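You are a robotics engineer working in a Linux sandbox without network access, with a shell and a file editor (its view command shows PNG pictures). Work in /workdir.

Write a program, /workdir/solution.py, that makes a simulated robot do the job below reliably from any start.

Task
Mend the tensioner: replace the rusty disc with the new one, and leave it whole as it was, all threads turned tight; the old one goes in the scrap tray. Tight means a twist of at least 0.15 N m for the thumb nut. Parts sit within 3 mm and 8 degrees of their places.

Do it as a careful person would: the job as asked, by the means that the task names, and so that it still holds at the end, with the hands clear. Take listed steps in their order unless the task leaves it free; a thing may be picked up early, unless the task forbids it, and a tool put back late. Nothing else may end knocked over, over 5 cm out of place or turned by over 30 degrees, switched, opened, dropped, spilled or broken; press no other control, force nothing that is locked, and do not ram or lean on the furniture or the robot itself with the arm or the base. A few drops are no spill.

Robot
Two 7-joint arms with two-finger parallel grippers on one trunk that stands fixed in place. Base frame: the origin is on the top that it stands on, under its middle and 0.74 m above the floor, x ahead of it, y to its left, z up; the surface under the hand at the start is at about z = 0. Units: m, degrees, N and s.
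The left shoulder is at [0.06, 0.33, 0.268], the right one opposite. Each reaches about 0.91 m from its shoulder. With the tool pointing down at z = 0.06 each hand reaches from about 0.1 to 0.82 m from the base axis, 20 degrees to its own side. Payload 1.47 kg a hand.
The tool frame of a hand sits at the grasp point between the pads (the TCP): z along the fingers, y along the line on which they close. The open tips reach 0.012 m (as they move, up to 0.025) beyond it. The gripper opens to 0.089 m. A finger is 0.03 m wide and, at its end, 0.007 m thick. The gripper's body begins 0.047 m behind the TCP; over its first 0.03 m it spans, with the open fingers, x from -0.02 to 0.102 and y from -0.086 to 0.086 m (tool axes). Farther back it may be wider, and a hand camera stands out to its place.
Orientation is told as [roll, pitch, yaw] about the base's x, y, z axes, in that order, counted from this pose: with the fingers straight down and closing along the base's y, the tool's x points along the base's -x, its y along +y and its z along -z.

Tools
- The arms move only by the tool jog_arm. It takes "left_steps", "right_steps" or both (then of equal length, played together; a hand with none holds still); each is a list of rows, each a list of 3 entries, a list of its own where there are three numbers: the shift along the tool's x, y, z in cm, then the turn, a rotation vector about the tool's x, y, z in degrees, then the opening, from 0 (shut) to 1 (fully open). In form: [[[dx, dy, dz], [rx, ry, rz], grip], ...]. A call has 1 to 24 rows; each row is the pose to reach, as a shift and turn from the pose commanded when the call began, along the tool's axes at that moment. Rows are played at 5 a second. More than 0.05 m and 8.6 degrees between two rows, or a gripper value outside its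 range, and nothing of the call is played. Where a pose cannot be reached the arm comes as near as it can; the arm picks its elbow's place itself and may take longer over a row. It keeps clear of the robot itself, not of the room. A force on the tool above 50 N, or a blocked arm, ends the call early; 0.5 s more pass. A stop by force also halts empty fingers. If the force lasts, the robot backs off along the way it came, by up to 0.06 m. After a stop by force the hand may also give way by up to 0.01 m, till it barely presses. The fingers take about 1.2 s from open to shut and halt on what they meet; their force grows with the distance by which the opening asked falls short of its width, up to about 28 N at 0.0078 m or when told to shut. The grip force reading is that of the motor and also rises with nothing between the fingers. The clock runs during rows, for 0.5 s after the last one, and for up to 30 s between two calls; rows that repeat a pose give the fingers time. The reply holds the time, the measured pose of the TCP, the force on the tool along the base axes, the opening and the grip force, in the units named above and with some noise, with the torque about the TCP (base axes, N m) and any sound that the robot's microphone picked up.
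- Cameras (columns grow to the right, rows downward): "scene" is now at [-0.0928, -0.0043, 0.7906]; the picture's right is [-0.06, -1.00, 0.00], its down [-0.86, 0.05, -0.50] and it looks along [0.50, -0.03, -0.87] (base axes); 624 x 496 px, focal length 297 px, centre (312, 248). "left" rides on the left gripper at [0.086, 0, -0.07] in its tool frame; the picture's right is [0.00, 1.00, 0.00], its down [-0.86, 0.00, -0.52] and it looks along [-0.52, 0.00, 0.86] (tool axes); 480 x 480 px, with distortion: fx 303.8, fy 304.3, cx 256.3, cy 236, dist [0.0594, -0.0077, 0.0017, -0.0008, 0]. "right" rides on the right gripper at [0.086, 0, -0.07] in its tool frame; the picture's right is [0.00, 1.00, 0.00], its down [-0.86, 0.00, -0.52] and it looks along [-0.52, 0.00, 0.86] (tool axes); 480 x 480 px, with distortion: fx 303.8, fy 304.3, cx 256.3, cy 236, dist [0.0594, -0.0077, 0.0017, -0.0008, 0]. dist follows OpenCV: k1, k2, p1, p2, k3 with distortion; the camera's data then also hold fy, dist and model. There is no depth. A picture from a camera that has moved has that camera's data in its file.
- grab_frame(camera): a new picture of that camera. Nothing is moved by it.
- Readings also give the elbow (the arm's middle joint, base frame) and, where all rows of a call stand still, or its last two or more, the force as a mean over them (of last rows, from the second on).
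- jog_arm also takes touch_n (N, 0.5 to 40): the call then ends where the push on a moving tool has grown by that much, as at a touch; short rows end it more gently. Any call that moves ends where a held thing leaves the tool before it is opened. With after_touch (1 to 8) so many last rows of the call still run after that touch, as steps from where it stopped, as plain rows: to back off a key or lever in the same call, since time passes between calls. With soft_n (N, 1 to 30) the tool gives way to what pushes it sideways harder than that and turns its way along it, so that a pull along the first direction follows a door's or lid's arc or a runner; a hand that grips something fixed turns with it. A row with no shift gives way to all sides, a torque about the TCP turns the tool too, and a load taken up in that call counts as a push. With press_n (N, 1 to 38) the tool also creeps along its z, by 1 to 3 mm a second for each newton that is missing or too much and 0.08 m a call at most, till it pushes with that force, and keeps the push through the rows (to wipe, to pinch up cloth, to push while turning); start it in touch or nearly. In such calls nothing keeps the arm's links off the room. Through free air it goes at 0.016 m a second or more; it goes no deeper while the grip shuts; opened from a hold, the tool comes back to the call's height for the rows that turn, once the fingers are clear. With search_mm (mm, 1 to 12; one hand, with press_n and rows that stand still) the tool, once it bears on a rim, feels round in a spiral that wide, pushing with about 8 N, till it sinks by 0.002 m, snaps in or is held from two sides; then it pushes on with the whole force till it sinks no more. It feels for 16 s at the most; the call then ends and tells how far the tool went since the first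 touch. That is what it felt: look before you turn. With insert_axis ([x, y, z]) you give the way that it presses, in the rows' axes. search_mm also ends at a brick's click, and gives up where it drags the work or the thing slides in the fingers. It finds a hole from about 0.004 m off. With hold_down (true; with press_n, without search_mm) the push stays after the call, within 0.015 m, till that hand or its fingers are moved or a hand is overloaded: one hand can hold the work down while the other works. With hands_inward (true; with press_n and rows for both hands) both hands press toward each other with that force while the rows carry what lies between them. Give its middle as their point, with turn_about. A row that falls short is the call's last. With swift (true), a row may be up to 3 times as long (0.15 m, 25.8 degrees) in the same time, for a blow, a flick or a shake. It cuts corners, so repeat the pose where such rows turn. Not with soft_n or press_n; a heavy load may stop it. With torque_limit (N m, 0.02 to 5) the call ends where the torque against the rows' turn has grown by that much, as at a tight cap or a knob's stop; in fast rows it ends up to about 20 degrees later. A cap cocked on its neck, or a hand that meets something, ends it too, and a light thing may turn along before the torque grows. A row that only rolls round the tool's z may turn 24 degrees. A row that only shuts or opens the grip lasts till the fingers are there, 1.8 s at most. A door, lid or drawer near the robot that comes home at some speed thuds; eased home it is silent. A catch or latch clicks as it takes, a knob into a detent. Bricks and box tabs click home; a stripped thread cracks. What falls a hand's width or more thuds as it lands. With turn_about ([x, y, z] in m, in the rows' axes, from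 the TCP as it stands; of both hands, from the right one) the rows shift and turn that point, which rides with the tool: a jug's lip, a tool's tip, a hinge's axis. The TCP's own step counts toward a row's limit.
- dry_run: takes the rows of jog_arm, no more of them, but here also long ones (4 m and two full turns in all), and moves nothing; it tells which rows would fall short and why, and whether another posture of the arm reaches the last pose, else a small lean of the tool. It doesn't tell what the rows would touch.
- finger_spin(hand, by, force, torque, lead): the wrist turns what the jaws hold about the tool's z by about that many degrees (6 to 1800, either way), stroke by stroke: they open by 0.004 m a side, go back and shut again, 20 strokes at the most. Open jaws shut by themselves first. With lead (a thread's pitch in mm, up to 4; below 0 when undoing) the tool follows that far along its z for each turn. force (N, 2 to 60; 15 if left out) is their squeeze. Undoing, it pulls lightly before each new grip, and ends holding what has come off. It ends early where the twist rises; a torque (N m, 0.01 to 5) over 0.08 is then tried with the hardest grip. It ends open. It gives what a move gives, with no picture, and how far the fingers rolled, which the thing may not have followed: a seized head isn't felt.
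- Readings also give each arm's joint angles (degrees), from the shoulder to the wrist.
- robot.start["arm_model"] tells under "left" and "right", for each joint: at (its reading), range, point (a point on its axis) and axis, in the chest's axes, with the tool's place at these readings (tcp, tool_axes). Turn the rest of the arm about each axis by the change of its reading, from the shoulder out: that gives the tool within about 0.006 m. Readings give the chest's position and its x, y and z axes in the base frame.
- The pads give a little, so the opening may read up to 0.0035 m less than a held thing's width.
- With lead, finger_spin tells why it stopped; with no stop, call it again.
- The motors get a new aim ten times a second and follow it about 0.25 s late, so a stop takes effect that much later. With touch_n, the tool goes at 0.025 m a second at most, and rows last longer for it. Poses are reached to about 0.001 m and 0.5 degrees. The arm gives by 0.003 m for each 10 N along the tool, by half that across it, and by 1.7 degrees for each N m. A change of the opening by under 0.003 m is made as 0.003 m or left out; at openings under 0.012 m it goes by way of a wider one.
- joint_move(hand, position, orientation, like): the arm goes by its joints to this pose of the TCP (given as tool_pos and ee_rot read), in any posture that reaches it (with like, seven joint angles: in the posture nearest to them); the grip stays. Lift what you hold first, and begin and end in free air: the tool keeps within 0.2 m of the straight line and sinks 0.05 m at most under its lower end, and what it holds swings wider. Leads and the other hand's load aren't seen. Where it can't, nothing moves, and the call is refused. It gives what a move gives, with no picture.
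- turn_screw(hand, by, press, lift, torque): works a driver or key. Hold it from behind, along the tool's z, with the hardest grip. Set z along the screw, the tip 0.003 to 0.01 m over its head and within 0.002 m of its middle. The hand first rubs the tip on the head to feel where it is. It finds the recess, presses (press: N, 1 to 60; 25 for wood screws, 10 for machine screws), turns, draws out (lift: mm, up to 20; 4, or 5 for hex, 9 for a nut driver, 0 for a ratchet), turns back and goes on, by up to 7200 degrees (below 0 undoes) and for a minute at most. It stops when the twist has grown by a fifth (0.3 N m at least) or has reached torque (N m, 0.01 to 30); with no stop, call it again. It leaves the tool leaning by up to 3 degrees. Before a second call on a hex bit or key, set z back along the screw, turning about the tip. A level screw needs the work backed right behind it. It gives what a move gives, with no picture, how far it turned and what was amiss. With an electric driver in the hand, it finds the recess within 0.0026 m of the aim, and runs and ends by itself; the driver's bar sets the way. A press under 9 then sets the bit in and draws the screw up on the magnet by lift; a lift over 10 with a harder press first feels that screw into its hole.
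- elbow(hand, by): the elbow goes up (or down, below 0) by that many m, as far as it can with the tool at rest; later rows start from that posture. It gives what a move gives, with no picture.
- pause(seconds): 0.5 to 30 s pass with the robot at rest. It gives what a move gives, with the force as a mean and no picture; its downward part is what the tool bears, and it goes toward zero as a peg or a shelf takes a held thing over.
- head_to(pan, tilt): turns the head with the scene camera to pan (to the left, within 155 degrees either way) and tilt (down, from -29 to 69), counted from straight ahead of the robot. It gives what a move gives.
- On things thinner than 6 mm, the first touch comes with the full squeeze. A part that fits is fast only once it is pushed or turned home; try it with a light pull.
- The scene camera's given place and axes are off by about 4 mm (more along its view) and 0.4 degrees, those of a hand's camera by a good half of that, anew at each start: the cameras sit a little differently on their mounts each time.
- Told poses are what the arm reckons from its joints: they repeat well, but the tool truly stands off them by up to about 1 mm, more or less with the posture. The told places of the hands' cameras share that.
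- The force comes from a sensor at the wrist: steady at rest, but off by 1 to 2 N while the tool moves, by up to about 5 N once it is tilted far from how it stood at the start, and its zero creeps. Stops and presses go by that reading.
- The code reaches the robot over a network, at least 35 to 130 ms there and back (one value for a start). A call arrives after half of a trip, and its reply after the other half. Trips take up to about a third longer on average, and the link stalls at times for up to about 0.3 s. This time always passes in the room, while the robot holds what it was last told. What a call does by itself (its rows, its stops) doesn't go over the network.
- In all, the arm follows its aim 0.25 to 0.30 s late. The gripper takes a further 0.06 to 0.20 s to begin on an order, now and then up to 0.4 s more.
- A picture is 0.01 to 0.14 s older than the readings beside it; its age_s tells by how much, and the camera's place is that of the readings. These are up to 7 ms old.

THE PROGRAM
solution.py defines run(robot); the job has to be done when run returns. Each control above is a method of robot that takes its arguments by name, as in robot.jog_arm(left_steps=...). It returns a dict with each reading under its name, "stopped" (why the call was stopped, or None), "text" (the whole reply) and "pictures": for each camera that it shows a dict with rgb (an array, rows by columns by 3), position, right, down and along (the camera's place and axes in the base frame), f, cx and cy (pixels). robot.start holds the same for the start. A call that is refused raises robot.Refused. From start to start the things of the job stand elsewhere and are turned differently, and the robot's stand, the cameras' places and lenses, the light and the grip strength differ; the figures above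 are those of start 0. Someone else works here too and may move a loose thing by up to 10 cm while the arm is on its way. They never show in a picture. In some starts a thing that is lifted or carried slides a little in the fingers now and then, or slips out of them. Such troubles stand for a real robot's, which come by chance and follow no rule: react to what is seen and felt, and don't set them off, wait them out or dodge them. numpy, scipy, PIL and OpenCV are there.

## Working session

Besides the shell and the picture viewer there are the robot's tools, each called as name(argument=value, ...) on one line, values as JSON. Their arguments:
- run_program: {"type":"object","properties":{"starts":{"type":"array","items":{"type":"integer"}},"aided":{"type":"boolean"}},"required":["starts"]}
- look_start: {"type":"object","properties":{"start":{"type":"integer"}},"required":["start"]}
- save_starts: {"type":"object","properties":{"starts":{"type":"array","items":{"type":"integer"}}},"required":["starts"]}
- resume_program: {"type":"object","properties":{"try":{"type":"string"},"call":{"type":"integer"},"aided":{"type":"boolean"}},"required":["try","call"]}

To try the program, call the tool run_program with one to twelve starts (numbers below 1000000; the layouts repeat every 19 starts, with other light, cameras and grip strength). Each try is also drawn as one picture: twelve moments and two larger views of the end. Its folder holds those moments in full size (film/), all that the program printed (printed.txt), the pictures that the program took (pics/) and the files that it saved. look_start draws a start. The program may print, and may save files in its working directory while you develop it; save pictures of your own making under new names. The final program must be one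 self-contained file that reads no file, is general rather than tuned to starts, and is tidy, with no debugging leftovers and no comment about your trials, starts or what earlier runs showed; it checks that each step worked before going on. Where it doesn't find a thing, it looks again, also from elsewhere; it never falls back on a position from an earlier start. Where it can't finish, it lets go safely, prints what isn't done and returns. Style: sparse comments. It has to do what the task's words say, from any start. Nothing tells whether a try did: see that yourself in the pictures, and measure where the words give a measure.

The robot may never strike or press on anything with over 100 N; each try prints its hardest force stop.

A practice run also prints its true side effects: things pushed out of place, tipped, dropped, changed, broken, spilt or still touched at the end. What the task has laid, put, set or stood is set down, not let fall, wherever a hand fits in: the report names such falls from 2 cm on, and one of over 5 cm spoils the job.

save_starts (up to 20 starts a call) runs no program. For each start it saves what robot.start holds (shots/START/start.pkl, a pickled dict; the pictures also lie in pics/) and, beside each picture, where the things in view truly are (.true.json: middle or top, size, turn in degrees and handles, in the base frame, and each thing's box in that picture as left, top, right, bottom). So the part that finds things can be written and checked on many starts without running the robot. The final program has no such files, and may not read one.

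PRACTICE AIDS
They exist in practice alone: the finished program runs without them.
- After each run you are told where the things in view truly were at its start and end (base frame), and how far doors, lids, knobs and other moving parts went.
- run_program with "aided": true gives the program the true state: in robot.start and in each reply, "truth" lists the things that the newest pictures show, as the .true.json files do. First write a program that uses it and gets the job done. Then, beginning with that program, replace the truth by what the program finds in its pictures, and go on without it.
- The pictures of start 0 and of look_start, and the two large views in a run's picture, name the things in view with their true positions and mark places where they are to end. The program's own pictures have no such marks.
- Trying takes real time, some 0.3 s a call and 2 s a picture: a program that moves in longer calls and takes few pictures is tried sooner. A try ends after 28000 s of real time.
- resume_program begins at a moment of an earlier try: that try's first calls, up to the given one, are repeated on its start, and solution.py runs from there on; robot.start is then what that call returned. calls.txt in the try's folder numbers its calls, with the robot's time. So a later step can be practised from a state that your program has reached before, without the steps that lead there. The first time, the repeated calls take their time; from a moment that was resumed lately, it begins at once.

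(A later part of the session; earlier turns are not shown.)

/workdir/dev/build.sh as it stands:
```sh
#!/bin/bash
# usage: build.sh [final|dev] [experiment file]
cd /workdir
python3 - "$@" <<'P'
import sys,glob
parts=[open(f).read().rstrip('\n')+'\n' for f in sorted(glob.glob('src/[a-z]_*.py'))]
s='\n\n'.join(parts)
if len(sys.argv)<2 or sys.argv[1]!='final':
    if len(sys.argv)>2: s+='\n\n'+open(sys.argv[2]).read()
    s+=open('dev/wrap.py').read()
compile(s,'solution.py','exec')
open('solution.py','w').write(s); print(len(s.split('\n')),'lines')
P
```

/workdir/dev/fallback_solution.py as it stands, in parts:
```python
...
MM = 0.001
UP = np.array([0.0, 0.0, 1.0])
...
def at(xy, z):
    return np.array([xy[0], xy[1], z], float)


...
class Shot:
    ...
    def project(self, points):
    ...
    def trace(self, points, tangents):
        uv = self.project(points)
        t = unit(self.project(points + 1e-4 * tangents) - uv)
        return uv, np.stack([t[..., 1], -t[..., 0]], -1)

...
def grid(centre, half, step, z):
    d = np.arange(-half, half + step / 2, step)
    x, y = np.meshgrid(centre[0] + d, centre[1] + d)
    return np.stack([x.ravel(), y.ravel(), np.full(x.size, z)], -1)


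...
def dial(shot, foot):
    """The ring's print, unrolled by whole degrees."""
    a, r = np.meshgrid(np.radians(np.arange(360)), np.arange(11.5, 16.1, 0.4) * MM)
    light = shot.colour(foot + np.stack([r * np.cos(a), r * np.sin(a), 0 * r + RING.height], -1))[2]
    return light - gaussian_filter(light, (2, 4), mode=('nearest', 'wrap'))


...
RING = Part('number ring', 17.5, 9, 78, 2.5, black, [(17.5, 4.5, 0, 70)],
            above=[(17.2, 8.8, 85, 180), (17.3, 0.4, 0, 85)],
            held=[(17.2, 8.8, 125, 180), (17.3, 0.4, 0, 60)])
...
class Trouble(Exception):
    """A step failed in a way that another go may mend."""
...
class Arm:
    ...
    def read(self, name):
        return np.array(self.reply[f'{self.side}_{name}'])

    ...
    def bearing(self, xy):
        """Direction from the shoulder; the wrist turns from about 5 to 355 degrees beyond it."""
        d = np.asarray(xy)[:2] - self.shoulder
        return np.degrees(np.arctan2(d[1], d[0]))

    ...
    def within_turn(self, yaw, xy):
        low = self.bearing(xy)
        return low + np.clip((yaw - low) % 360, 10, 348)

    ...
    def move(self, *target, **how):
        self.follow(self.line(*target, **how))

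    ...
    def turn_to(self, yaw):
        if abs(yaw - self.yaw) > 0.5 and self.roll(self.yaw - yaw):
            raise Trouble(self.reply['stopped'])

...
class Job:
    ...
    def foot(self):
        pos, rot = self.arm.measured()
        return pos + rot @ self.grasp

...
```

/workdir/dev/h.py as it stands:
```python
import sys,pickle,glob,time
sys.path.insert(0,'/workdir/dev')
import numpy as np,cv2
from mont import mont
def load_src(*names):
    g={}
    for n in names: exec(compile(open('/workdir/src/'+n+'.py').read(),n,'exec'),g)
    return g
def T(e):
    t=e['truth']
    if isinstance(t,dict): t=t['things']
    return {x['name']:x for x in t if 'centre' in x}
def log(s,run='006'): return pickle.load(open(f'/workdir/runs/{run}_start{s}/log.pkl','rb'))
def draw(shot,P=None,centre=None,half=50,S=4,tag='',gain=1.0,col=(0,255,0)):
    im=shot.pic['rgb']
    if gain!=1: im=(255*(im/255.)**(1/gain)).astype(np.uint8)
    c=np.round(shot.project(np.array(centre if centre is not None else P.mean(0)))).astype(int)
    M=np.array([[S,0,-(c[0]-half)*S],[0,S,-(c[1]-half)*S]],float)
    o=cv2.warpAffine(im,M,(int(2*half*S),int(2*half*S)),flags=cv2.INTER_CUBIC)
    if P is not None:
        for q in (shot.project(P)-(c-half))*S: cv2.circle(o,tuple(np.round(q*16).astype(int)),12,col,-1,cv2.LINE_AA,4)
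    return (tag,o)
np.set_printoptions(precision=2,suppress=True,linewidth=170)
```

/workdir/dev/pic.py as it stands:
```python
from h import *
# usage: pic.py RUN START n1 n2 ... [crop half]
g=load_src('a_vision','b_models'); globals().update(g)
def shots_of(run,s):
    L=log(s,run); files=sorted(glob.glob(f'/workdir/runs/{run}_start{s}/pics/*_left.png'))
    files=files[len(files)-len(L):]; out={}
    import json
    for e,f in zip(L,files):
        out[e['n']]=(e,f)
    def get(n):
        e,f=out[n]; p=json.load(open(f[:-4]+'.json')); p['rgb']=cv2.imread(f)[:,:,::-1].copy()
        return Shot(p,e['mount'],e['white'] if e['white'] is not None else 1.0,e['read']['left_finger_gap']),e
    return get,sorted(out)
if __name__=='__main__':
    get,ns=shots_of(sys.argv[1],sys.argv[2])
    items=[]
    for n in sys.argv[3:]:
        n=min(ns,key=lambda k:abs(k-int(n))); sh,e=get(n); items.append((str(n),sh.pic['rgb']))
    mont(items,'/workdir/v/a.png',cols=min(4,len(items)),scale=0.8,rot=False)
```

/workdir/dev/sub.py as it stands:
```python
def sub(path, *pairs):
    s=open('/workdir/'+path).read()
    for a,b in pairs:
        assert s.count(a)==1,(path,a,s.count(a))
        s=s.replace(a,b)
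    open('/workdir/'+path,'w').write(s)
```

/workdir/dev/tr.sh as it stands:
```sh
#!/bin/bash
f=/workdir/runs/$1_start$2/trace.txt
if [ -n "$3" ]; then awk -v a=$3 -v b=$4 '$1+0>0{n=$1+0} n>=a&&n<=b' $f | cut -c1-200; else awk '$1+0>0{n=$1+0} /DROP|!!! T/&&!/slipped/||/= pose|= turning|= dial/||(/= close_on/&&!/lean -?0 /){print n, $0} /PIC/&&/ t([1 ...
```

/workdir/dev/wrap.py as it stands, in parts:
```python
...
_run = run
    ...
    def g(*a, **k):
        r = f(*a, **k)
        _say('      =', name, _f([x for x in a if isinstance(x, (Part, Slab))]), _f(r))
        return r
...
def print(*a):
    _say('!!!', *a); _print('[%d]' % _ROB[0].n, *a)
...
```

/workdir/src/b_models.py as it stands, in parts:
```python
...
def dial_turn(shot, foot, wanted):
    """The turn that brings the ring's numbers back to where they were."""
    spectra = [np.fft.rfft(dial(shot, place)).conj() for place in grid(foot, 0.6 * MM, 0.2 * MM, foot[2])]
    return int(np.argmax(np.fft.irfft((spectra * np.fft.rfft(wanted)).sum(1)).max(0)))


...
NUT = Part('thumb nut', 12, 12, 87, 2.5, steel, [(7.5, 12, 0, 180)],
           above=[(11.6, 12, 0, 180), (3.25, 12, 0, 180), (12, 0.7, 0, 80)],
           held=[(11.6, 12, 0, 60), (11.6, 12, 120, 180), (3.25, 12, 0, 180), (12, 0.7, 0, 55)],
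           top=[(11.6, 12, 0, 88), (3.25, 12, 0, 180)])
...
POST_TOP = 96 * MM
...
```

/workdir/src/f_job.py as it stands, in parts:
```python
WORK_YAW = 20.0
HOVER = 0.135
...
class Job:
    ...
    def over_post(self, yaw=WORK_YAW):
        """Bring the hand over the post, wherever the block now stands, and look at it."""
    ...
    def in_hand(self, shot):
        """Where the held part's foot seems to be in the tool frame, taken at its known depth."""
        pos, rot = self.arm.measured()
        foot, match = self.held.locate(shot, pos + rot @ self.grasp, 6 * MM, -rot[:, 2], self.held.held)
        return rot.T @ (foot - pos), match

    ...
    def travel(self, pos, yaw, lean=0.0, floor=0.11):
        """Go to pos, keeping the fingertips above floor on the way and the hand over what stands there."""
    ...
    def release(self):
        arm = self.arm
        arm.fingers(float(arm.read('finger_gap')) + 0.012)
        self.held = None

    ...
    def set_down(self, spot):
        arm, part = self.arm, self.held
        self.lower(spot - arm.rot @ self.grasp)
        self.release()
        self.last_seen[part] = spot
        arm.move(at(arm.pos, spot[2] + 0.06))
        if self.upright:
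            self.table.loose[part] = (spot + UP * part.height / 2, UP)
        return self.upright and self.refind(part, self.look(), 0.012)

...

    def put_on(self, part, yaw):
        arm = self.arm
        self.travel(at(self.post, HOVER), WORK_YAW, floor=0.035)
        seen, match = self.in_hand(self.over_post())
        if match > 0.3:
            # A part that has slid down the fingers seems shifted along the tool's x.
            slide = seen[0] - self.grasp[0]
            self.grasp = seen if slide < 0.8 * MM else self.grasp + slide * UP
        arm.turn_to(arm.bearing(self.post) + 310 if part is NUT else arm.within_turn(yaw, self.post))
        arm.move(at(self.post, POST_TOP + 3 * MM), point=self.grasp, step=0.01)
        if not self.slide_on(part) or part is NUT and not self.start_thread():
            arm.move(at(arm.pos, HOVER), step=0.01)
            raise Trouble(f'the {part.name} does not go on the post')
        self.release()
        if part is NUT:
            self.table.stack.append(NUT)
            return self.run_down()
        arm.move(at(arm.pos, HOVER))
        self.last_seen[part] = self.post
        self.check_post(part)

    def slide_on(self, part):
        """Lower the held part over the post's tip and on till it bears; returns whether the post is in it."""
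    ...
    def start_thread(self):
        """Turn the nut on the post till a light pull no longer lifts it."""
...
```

```bash
cd /workdir && for s in 84 83; do echo == $s; grep "run_down\|twist" runs/033_start$s/trace.txt | tail -14 | cut -c1-190; done
```

```text
== 84
224 393.1 fingers<grip<run_down [314.6  76.9 116.9] [-0.2, -0.1, -94.9] F [-2.7, -0.4, 0.5] T -0.01 g 0.0223 q3 61 q7 109  e[-0.7  0.3 -0. ]
225 400.3 roll<run_down<put_on [314.1  76.6 116.5] [0.0, 0.0, -5.2] F [-3.4, -0.9, 1.3] T 0.03 g 0.0223 q3 18 q7 -144  e[-1.2 -0.   0.3]
226 401.5 fingers<run_down<put_on [315.2  76.5 116.3] [0.0, 0.0, -4.8] F [0.0, -0.4, 0.4] T 0.0 g 0.032 q3 18 q7 -144  e[-0.1 -0.1  0.1]
227 404.5 roll<turn_to<run_down [315.5  76.5 115.8] [0.1, -0.1, -94.5] F [-0.1, -0.3, 0.3] T 0.0 g 0.032 q3 59 q7 111  e[ 0.2 -0.1 -0.4]
228 405.5 run_down<put_on [315.4  76.5 116.8] [0.1, -0.1, -94.8] F [-0.4, -0.3, 0.2] T 0.01 g 0.032 q3 59 q7 110  e[ 0.1 -0.1 -0.1]
229 406.9 fingers<grip<run_down [314.3  76.5 116.7] [0.0, -0.1, -94.8] F [-2.6, -0.4, 0.7] T 0.0 g 0.0223 q3 59 q7 110  e[-1.  -0.1 -0.2]
230 413.1 roll<run_down<put_on [314.7  76.3 116.1] [0.0, 0.1, -1.8] F [-0.7, -0.7, 0.5] T -0.1 g 0.0232 q3 18 q7 -141 stopped in row 23: the torque grew by the amount asked; =meas
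231 413.9 roll<twist<run_down [314.8  76.3 116.1] [-0.1, 0.1, -5.3] F [-0.1, -0.5, 0.6] T 0.18 g 0.0223 q3 18 q7 -144  e[0.1 0.  0. ]
232 414.7 roll<twist<run_down [314.9  76.2 116.1] [-0.1, 0.1, -9.1] F [0.1, -0.4, 0.4] T 0.26 g 0.0229 q3 17 q7 -148  e[ 0.2 -0.1  0. ]
      = twist () 0.25
233 415.9 fingers<run_down<put_on [314.7  76.2 115.9] [-0.1, 0.1, -9.4] F [0.0, -0.1, 0.4] T 0.0 g 0.032 q3 17 q7 -148  e[ 0.  -0.1 -0.2]
234 417.1 fingers<run_down<put_on [314.7  76.2 115.9] [-0.1, 0.1, -9.4] F [-0.2, -0.2, 0.4] T 0.0 g 0.04 q3 17 q7 -148  e[ 0.  -0.1 -0.2]
235 418.1 run_down<put_on [314.8  77.  134.5] [-0.1, 0.1, -9.4] F [0.0, -0.2, 0.2] T 0.0 g 0.04 q3 17 q7 -149  e[ 0.1  0.7 -0.5]
236 419.1 roll<turn_to<run_down [314.5  77.1 134.5] [0.0, 0.2, 20.6] F [-0.5, -0.7, 0.3] T 0.0 g 0.04 q3 20 q7 -120  e[-0.2  0.8 -0.5]
== 83
229 409.1 fingers<run_down<put_on [313.2 127.7 115.6] [0.0, -0.1, 1.3] F [-0.8, 0.0, 0.0] T 0.0 g 0.032 q3 6 q7 -142  e[ 0.4  0.2 -0.6]
230 412.1 roll<turn_to<run_down [313.  127.3 116.5] [0.0, -0.2, -88.3] F [-0.7, -0.2, 0.3] T 0.0 g 0.032 q3 53 q7 106  e[ 0.2 -0.2  0.3]
231 413.2 run_down<put_on [313.1 127.2 117.3] [0.0, -0.1, -88.6] F [-0.6, 0.0, 0.1] T 0.0 g 0.032 q3 53 q7 106  e[ 0.3 -0.3  0.4]
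232 414.6 fingers<grip<run_down [312.7 127.1 117.2] [-0.1, -0.1, -88.7] F [-2.7, -0.3, 0.0] T -0.01 g 0.0224 q3 53 q7 106  e[-0.1 -0.4  0.3]
233 421.7 roll<run_down<put_on [312.9 127.8 116.2] [0.1, -0.1, 9.9] F [-0.8, 0.5, 0.0] T -0.05 g 0.0224 q3 5 q7 -133 stopped in row 23: the torque grew by the amount asked; =meas
234 422.6 roll<twist<run_down [312.9 127.7 116.2] [0.1, -0.1, 6.5] F [-0.9, -0.1, 0.0] T 0.13 g 0.0224 q3 5 q7 -136  e[ 0.  -0.1  0. ]
235 423.4 roll<twist<run_down [312.9 127.7 116.1] [0.1, -0.1, 2.5] F [-1.0, -0.3, 0.3] T 0.19 g 0.0224 q3 4 q7 -140  e[ 0.  -0.1 -0.1]
236 424.2 roll<twist<run_down [312.9 127.7 116.1] [0.1, -0.1, -1.2] F [-1.1, -0.5, 0.1] T 0.19 g 0.0224 q3 4 q7 -143  e[ 0.  -0.1 -0.1]
237 425.1 roll<twist<run_down [313.  127.7 116.1] [0.1, -0.2, -5.4] F [-0.4, -0.4, 0.1] T 0.28 g 0.0227 q3 3 q7 -147  e[ 0.1 -0.1 -0.1]
      = twist () 0.28
238 426.4 fingers<run_down<put_on [313.  127.7 116.1] [0.1, -0.2, -5.9] F [-0.6, 0.1, 0.1] T 0.01 g 0.032 q3 3 q7 -148  e[ 0.1 -0.1 -0.1]
239 427.6 fingers<run_down<put_on [313.  127.7 116. ] [0.1, -0.2, -5.9] F [-0.6, -0.1, 0.1] T 0.01 g 0.04 q3 3 q7 -148  e[ 0.1 -0.1 -0.2]
240 428.7 run_down<put_on [312.9 127.9 135.4] [0.1, -0.2, -5.9] F [-0.6, 0.1, -0.2] T 0.0 g 0.04 q3 3 q7 -148  e[0.  0.1 0.4]
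241 429.7 roll<turn_to<run_down [313.  128.  135.2] [0.1, -0.2, 20.2] F [-0.7, 0.2, -0.1] T 0.01 g 0.04 q3 7 q7 -123  e[0.1 0.2 0.2]
```

```bash
cd /workdir && cat dev/bias.py | head -40; python3 - <<'P'
import glob,re
for f in sorted(glob.glob('/workdir/runs/0[23][0-9]_start*/trace.txt')):
    L=open(f).read().split('\n'); part=None; out=[]; cur=None
    for l in L:
        m=re.search(r'= close_on (\w+ \w+)',l)
        if m: part=m.group(1)
        if 'slide_on' in l and '=' != l.strip()[0]:
            if cur is None: cur=[part,'']
            z=float(re.search(r'\[\s*\S+\s+\S+\s+(\S+?)\s*\]',l).group(1))
            cur[1]+=('P' if 'press<' in l else 't')
        elif cur is not None:
            out.append(cur); cur=None
    s=' '.join(p.split()[-1]+':'+k for p,k in out if len(k)>1)
    if out and f.split('/')[-2][:3]>='022': print(f.split('/')[-2][:3]+'_'+f.split('start')[1].split('/')[0], len(out), s, end=' | ')
P
```

```text
import re,sys,glob,numpy as np,pickle
np.set_printoptions(precision=2,suppress=True)
A=[]
for r in sys.argv[1:]:
  for d in sorted(glob.glob(f'/workdir/runs/{r}_start*'),key=lambda s:int(s.split('start')[1])):
    try: T=open(d+'/trace.txt').read().split('\n'); L=pickle.load(open(d+'/log.pkl','rb'))
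    except: continue
    cal=next(e['post'] for e in L if e['mount'].any())*1000
    fp=np.array([[float(x) for x in l.split('([')[1].split(']')[0].split()] for l in T if '= find_post' in l])
    F=[eval(l.split(' F ')[1].split(' T ')[0]) for l in T if ' roll<run_down' in l and ' e[' in l]
    tw=[l.split()[-1] for l in T if '= twist' in l]
    print(d.split('/')[-1],cal,'first',fp[0]-cal,'med',np.median(fp,0)-cal,'sd',fp.std(0),'F',np.median(F,0) if F else '',tw); A.append(fp[0]-cal)
print(np.mean(A,0),np.std(A,0))
023_1 4 nut:tt | 023_2 13 disc:tt nut:tt | 024_1 5  | 024_2 5  | 024_3 5 nut:ttP | 025_4 4 disc:ttP nut:tt | 025_5 2  | 025_6 1  | 025_9 5 cup:tt | 028_10 5 disc:tt cup:tt | 028_11 4 ring:ttP | 028_5 2  | 028_6 5 cup:tt nut:ttP | 028_7 2  | 028_8 4 nut:ttP | 030_12 4  | 030_16 4  | 030_7 4 disc:ttP | 031_0 4  | 031_15 4 nut:tt | 031_17 4 ring:ttP | 031_3 4 nut:ttP | 033_74 4 ring:tt | 033_75 4  | 033_76 5 nut:ttP | 033_77 4  | 033_78 4  | 033_79 4 ring:tt | 033_80 6 cup:ttP nut:ttP nut:ttP | 033_81 4 disc:ttP | 033_82 4 ring:ttP nut:ttP | 033_83 4  | 033_84 4 cup:tt nut:ttP | 033_85 4  | 
```

```bash
cd /workdir && python3 - <<'P'
import glob,re,pickle,numpy as np
np.set_printoptions(precision=1,suppress=True)
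for f in sorted(glob.glob('/workdir/runs/03[0-9]_start*/trace.txt')):
    L=open(f).read().split('\n'); part=None
    try: G=pickle.load(open(f[:-9]+'log.pkl','rb'))
    except: continue
    for i,l in enumerate(L):
        m=re.search(r'= close_on (\w+ \w+)',l)
        if m: part=m.group(1)
        if 'PIC over_post<put_on' in l:
            n=int(l.split()[0]); e=[g for g in G if g['n']==n][0]
            if not e['truth']: continue
            T={x['name']:x for x in e['truth'] if 'centre' in x}
            seq=[]
            for k in L[i+1:i+16]:
                if 'PIC' in k: break
                if 'slide_on' in k: seq.append(k)
            if not seq or part not in T or 'tensioner block' not in T: continue
            fp=np.array([float(x) for x in re.search(r'\(\[(.*?)\]',[k for k in L[i:i+4] if 'find_post' in k][0]).group(1).split()])
            lo=np.array([float(x) for x in re.search(r'\(\[(.*?)\]',[k for k in L[i:i+4] if '= locate' in k][0]).group(1).split()])[:2]
            tb=np.array(T['tensioner block']['centre'][:2])*1000; tp=np.array(T[part]['centre'][:2])*1000
            if part=='thumb nut' or len(seq)>1:
                w=re.search(r'went: \[(.*?)\]',seq[-1])
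                print(f.split('/')[-2],part.split()[-1],len(seq),'post err',(e['post']*1000+fp)/2-tb,'part err',lo-tp,'rel',(e['post']*1000+fp)/2-tb-(lo-tp), 'went',np.array(eval('['+w.group(1)+']'))*1000 if w else '', re.search(r'q3 \S+',seq[0]).group(0))
P
```

```text
030_start12 nut 1 post err [-0.8  0. ] part err [0.2 0. ] rel [-1.  0.] went  q3 25
030_start16 nut 1 post err [-0.6  0.3] part err [-0.3  0.2] rel [-0.3  0.1] went  q3 25
030_start7 disc 3 post err [-0.3 -0.5] part err [0.6 0.2] rel [-0.9 -0.7] went [-1.4 -0.8 -0.2] q3 11
030_start7 nut 1 post err [ 0.6 -0. ] part err [ 0.6 -0.1] rel [-0.   0.1] went  q3 59
031_start0 nut 1 post err [-0.  -0.4] part err [-0.1  0.4] rel [ 0.1 -0.8] went  q3 27
031_start15 nut 2 post err [1.2 0.5] part err [0.2 0.2] rel [1.  0.3] went  q3 43
033_start74 ring 2 post err [-0.2 -0.1] part err [-0.3 -0.7] rel [0.1 0.6] went  q3 14
033_start74 nut 1 post err [-0.3  0.2] part err [-0.6 -0.2] rel [0.3 0.4] went  q3 9
033_start75 nut 1 post err [0.7 0.3] part err [-0.7  0.1] rel [1.4 0.2] went  q3 56
033_start76 nut 3 post err [0.8 1. ] part err [-0.2  0.6] rel [1.  0.4] went [ 0.   0.  -0.4] q3 61
033_start76 nut 1 post err [1.1 0.4] part err [-0.1  0.6] rel [ 1.2 -0.2] went  q3 39
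033_start77 nut 1 post err [-0.1 -0.3] part err [ 0.1 -0.1] rel [-0.2 -0.2] went  q3 59
033_start78 nut 1 post err [0.2 0.5] part err [1.3 0.8] rel [-1.1 -0.3] went  q3 22
033_start79 ring 2 post err [ 1.2 -0.7] part err [ 0.7 -0.3] rel [ 0.5 -0.4] went  q3 23
033_start79 nut 1 post err [ 0.8 -0.5] part err [ 0.6 -0.2] rel [ 0.2 -0.3] went  q3 49
033_start80 cup 3 post err [0.9 0.4] part err [0.6 0.9] rel [ 0.3 -0.5] went [ -0.4   0.4 -40.1] q3 18
033_start80 nut 3 post err [0.  0.5] part err [-0.2  0.2] rel [0.2 0.3] went [-0.3  0.5 -0.6] q3 -18
033_start80 nut 3 post err [1.2 0.1] part err [-1.1  0.2] rel [ 2.3 -0.1] went [-0.3  0.  -0.2] q3 27
033_start80 nut 1 post err [0.5 0.4] part err [0.3 0.7] rel [ 0.2 -0.3] went  q3 22
033_start81 disc 3 post err [-0.   0.1] part err [ 0.2 -0.1] rel [-0.2  0.2] went [-0.2  1.5 -0.1] q3 19
033_start81 nut 1 post err [-0.3 -0.5] part err [0.3 0.1] rel [-0.6 -0.6] went  q3 57
033_start82 ring 3 post err [ 0.1 -1. ] part err [-0.4  0.4] rel [ 0.5 -1.4] went [ -0.4   0.3 -16.8] q3 50
033_start82 nut 3 post err [ 0.1 -0.6] part err [ 0.8 -0.1] rel [-0.7 -0.5] went [-0.7 -0.4 -2.5] q3 62
033_start83 nut 1 post err [-0.2 -0.5] part err [0.1 0.2] rel [-0.3 -0.7] went  q3 59
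033_start84 cup 2 post err [ 0.3 -0.5] part err [0.7 0.2] rel [-0.4 -0.7] went  q3 18
033_start84 nut 3 post err [ 0.3 -0.4] part err [ 0.1 -0.2] rel [ 0.2 -0.2] went [-2.  -0.3 -2.7] q3 64
033_start85 nut 1 post err [ 0.7 -0.5] part err [0.5 0. ] rel [ 0.2 -0.5] went  q3 46
```

```bash
cd /workdir/dev && grep -n -B12 "= dial_turn" ../runs/033_start82/trace.txt | grep "PIC\|locate\|dial" | cut -c1-150; grep -n -B7 "close_on number" ../runs/033_start82/trace.txt | head -8 | cut -c1-150; grep "PIC.*number ring" ../runs/033_start82/trace.txt | cut -c1-200
```

```text
217-160 PIC over_post<on_post spring cup [303  65  60] y-114 t0; tension spring [303  65  68] y-114 t0
224-164 PIC approach<pick_up 
225-      = locate (number ring) ([396.1   6.4   0. ], 0.7837)
226:      = dial_turn () 181
108-      = locate (thumb nut) ([211.9  81.6   0. ], 0.805)
109- 82 145.9 fingers<take_off [211.4  81.8  60. ] [-0.1, 0.0, 20.2] F [0.0, -0.1, 0.5] T 0.0 g 0.0486 q3 24 q7 -110  e[-0.4 -0.1  0. ]
110- 83 148.1 travel<over_post<on_post [302.8  64.5 134.3] [-0.1, 0.0, 20.2] F [0.0, -0.3, 0.4] T 0.0 g 0.0486 q3 15 q7 -116  e[-0.3  0.5 -0.7]
111- 84 PIC over_post<on_post 
112-      = find_post () ([303.   64.1], 0.9547)
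113-      = on_post (number ring) (0.0792, .)
114-      = locate (number ring) ([302.7  65.   78. ], 0.6703)
115:      = close_on number ring [303.1  64.  104.8] yaw 19 lean 0 w 35
 90 PIC park number ring [396   9  54] y-112 t0
 95 PIC set_down<park number ring [396   8   5] y-113 t0
172 PIC over_post<put_on number ring [304  64 112] y-113 t0
182 PIC over_post<on_post number ring [303  65  83] y67 t0
```

```bash
cd /workdir/dev && cat > dialx.py <<'P'
from pic import *
import re
def pairs(run,s):
    T=open(f'/workdir/runs/{run}_start{s}/trace.txt').read().split('\n'); get,ns=shots_of(run,s)
    first=None; out=[]; n=0
    for i,l in enumerate(T):
        if ' PIC ' in l: n=int(l.split()[0])
        if '= locate (number ring)' in l: foot=np.array([float(x) for x in re.search(r'\(\[(.*?)\]',l).group(1).split()])/1000
        if '= close_on number ring' in l and first is None: first=(n,foot)
        if '= dial_turn' in l: out.append((n,foot))
    return get,first,out
if __name__=='__main__':
    get,(n0,f0),out=pairs('033',82); n1,f1=out[0]
    a,b=get(n0)[0],get(n1)[0]
    ims=[]
    for sh,f in ((a,f0),(b,f1)):
        u,v=sh.project(f+UP*0.009).astype(int); c=sh.pic['rgb'][v-70:v+70,u-70:u+70]; ims.append(cv2.resize(c,None,fx=3,fy=3,interpolation=cv2.INTER_CUBIC))
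    top=np.hstack(ims)
    rows=[cv2.resize(np.clip(dial(sh,f)/dial(sh,f).std()*40+128,0,255).astype(np.uint8),(840,70)) for sh,f in ((a,f0),(b,f1))]
    im=np.vstack([top]+[np.dstack([r]*3) for r in rows]); cv2.imwrite('/workdir/v/a.png',im[:,:,::-1])
    w=dial(a,f0); spectra=[np.fft.rfft(dial(b,p)).conj() for p in grid(f1,0.6*MM,0.2*MM,f1[2])]
    c=np.fft.irfft((spectra*np.fft.rfft(w)).sum(1)).max(0); print([(k,round(c[np.arange(k-3,k+4)%360].max()/c.max(),2)) for k in range(0,360,36)])
P
python3 dialx.py
```

```text
[(0, np.float32(0.61)), (36, np.float32(0.35)), (72, np.float32(0.29)), (108, np.float32(0.33)), (144, np.float32(0.66)), (180, np.float32(1.0)), (216, np.float32(0.81)), (252, np.float32(0.51)), (288, np.float32(0.44)), (324, np.float32(0.66))]
```

View /workdir/v/a.png

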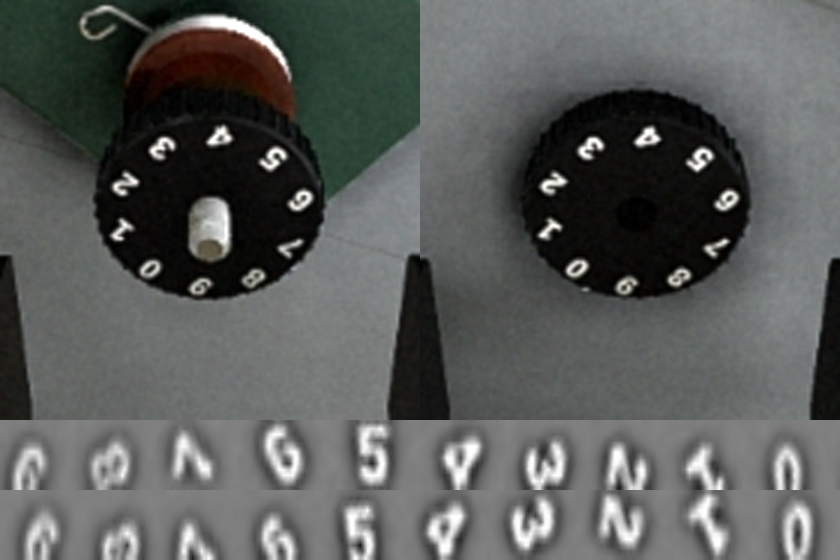

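```bash
cd /workdir/dev && cat > dialy.py <<'P'
from dialx import *
def curve(shot,foot,wanted,half,step,norm):
    ds=np.array([dial(shot,p) for p in grid(foot,half*MM,step*MM,foot[2])])
    if norm: ds=ds/ds.std((1,2),keepdims=True)
    return np.fft.irfft((np.fft.rfft(ds).conj()*np.fft.rfft(wanted)).sum(1)).max(0)
R=[]
for d in sorted(glob.glob('/workdir/runs/03[03]_start*')+glob.glob('/workdir/runs/02[0-8]_start*')):
    run,s=d.split('/')[-1].split('_start')
    try: get,(n0,f0),out=pairs(run,s)
    except Exception as ex: continue
    for n1,f1 in out:
        try:
            (a,ea),(b,eb)=get(n0),get(n1)
            ya,yb=[[x for x in e['truth'] if x['name']=='number ring'][0] for e in (ea,eb)]
        except Exception as ex: continue
        if yb['tilt']>10: continue
        true=int(round(ya['yaw']-yb['yaw']))%360; r=[]
        for half,step,norm in ((0.6,0.2,0),(2.1,0.3,0),(2.1,0.3,1)):
            c=curve(b,f1,dial(a,f0),half,step,norm); off=np.abs((np.arange(360)-true+180)%360-180)
            r.append(c[off>10].max()/c[off<6].max())
        R.append(r); print(run,s,true,np.round(r,2)) if max(r)>0.85 else None
R=np.array(R); print(len(R),R.mean(0),R.max(0))
P
python3 dialy.py
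```

```text
028 7 2 [0.91 0.81 0.81]
028 7 2 [0.99 0.84 0.83]
028 7 2 [0.88 0.8  0.8 ]
028 7 2 [0.94 0.79 0.8 ]
028 7 2 [0.97 0.79 0.8 ]
033 82 1 [1.63 0.67 0.68]
73 [0.72 0.7  0.71] [1.63 0.84 0.83]
```

```bash
cd /workdir && python3 - <<'P'
import sys; sys.path.insert(0,'/workdir/dev')
from sub import sub
sub('src/b_models.py',("grid(foot, 0.6 * MM, 0.2 * MM, foot[2])]","grid(foot, 2.1 * MM, 0.3 * MM, foot[2])]"))
s=open('src/f_job.py').read()
a=s.index("    def put_on(self, part, yaw):"); b=s.index("        self.release()\n        if part is NUT:\n            self.table.stack.append(NUT)")
s=s[:a]+'''    def aim(self, view, yaw):
        """Look at the post and the held part with the hand at one turn, and bring them together at another."""
        seen, match = self.in_hand(self.over_post(view))
        if match > 0.3:
            # A part that has slid down the fingers seems shifted along the tool's x.
            slide = seen[0] - self.grasp[0]
            self.grasp = seen if slide < 0.8 * MM else self.grasp + slide * UP
        self.arm.turn_to(yaw)
        self.arm.move(at(self.post, POST_TOP + 3 * MM), point=self.grasp, step=0.01)

    def put_on(self, part, yaw):
        arm = self.arm
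        yaw = arm.bearing(self.post) + 310 if part is NUT else arm.within_turn(yaw, self.post)
        self.travel(at(self.post, HOVER), WORK_YAW, floor=0.035)
        for view in (WORK_YAW, yaw, yaw):
            self.aim(view, yaw)
            if self.slide_on(part):
                break
            arm.move(at(arm.pos, HOVER), step=0.01)
        else:
            raise Trouble(f'the {part.name} does not go on the post')
        if part is NUT and not self.start_thread():
            arm.move(at(arm.pos, HOVER), step=0.01)
            raise Trouble('the nut does not take the thread')
'''+s[b:]
open('src/f_job.py','w').write(s)
P
bash dev/tr.sh 033 74 | head; grep -n "seek\|survey" runs/033_start74/trace.txt | sed -n '14,20p' | cut -c1-140; grep "PIC" runs/033_start74/trace.txt | grep -v "PIC [a-z_<]* $" | cut -c1-140 | sed -n '9,22p'; bash dev/tr.sh 033 80 242 272 | cut -c1-150 | grep "slide_on\|find_post\|in_hand"
```

```text
162 dial_turn () 1
195 pose (thumb nut) (0.07738, [288.8 7.4 19.2], [-894.2 447.8 0. ])
223 pose (thumb nut) (0.7636, [229.3 62.8 6.1], [0. 0. 1.])
265:194 310.4 travel<examine<seek [273.6  34.3  59.7] [0.0, -0.1, -111.7] F [-0.2, 0.2, 0.0] T 0.0 g 0.0888 q3 21 q7 121  e[-0.2  0.2 -0.3]
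266:195 PIC examine<seek 
270:198 PIC look_from<survey 
272:200 PIC look_from<survey 
274:202 PIC look_from<survey 
277:205 PIC look_from<survey 
279:207 PIC look_from<survey 
136 PIC over_post<put_on new disc [352  60 117] y-65 t0
141 PIC over_post<on_post new disc [352  60  53] y-64 t0
153 PIC over_post<put_on spring cup [352  60 112] y-47 t0; tension spring [352  61 121] y-47 t0
158 PIC over_post<on_post spring cup [353  60  60] y-48 t0; tension spring [353  60  68] y-48 t0
170 PIC over_post<put_on number ring [352  61 112] y-37 t0
178 PIC over_post<on_post number ring [353  60  83] y-46 t0
182 PIC approach<pick_up thumb nut [230  63   6] y-50 t0
214 PIC examine<<genexpr> 
217 PIC examine<<genexpr> 
220 PIC examine<<genexpr> 
223 PIC examine<<genexpr> 
236 PIC over_post<put_on thumb nut [352  60 113] y-48 t0
287 PIC over_post<on_post thumb nut [352  60  93] y-166 t0
      = in_hand () ([-0.1 -0.4 27.7], 0.8315)
      = find_post () ([342.5 101.7], 0.9369)
      = in_hand () ([ 1.7 -0.2 27.7], 0.6901)
266 478.5 slide_on<put_on [342.3 101.9 125.2] [0.0, -0.1, -89.2] F [0.1, -0.1, 0.6] T -0.02 g 0.0226 q3 27 q7 123 stopped in row 4: touch; =line
267 479.6 slide_on<put_on [342.3 101.9 125.2] [0.0, -0.1, -89.2] F [0.0, -0.3, 0.6] T -0.02 g 0.0226 q3 27 q7 123 stopped in row 2: touch; =line
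268 485.8 press<slide_on<put_on [342.1 101.9 125. ] [0.6, -0.1, -88.7] F [0.7, 0.5, -0.3] T -0.02 g 0.0226 q3 28 q7 123 went: [-0.0003, 0.0, -0.0002] 
```

```bash
cd /workdir && cat > dev/x_view.py <<'P'
def experiment(robot):
    slide, seen = Job.slide_on, []
    def nslide(job, part):
        if part in (NUT, RING) and part not in seen:
            seen.append(part); return False
        return slide(job, part)
    Job.slide_on = nslide
    _run(robot)
P
cat > dev/ins.py <<'P'
import glob,re,sys
for f in sorted(glob.glob(f'/workdir/runs/{sys.argv[1]}_start*/trace.txt')):
    L=open(f).read().split('\n'); part=None; out=[]; cur=None
    for l in L:
        m=re.search(r'= close_on (\w+ \w+)',l)
        if m: part=m.group(1)
        if 'slide_on' in l and '=' != l.strip()[0]:
            if cur is None: cur=[part,'']
            cur[1]+=('P' if 'press<' in l else 't')
        elif cur is not None:
            out.append(cur); cur=None
    print(f.split('start')[1].split('/')[0], ' '.join(p.split()[-1]+':'+k for p,k in out), [l.split()[-1] for l in L if '= twist' in l])
P
bash dev/build.sh dev dev/x_view.py
```

```text
1600 lines
```

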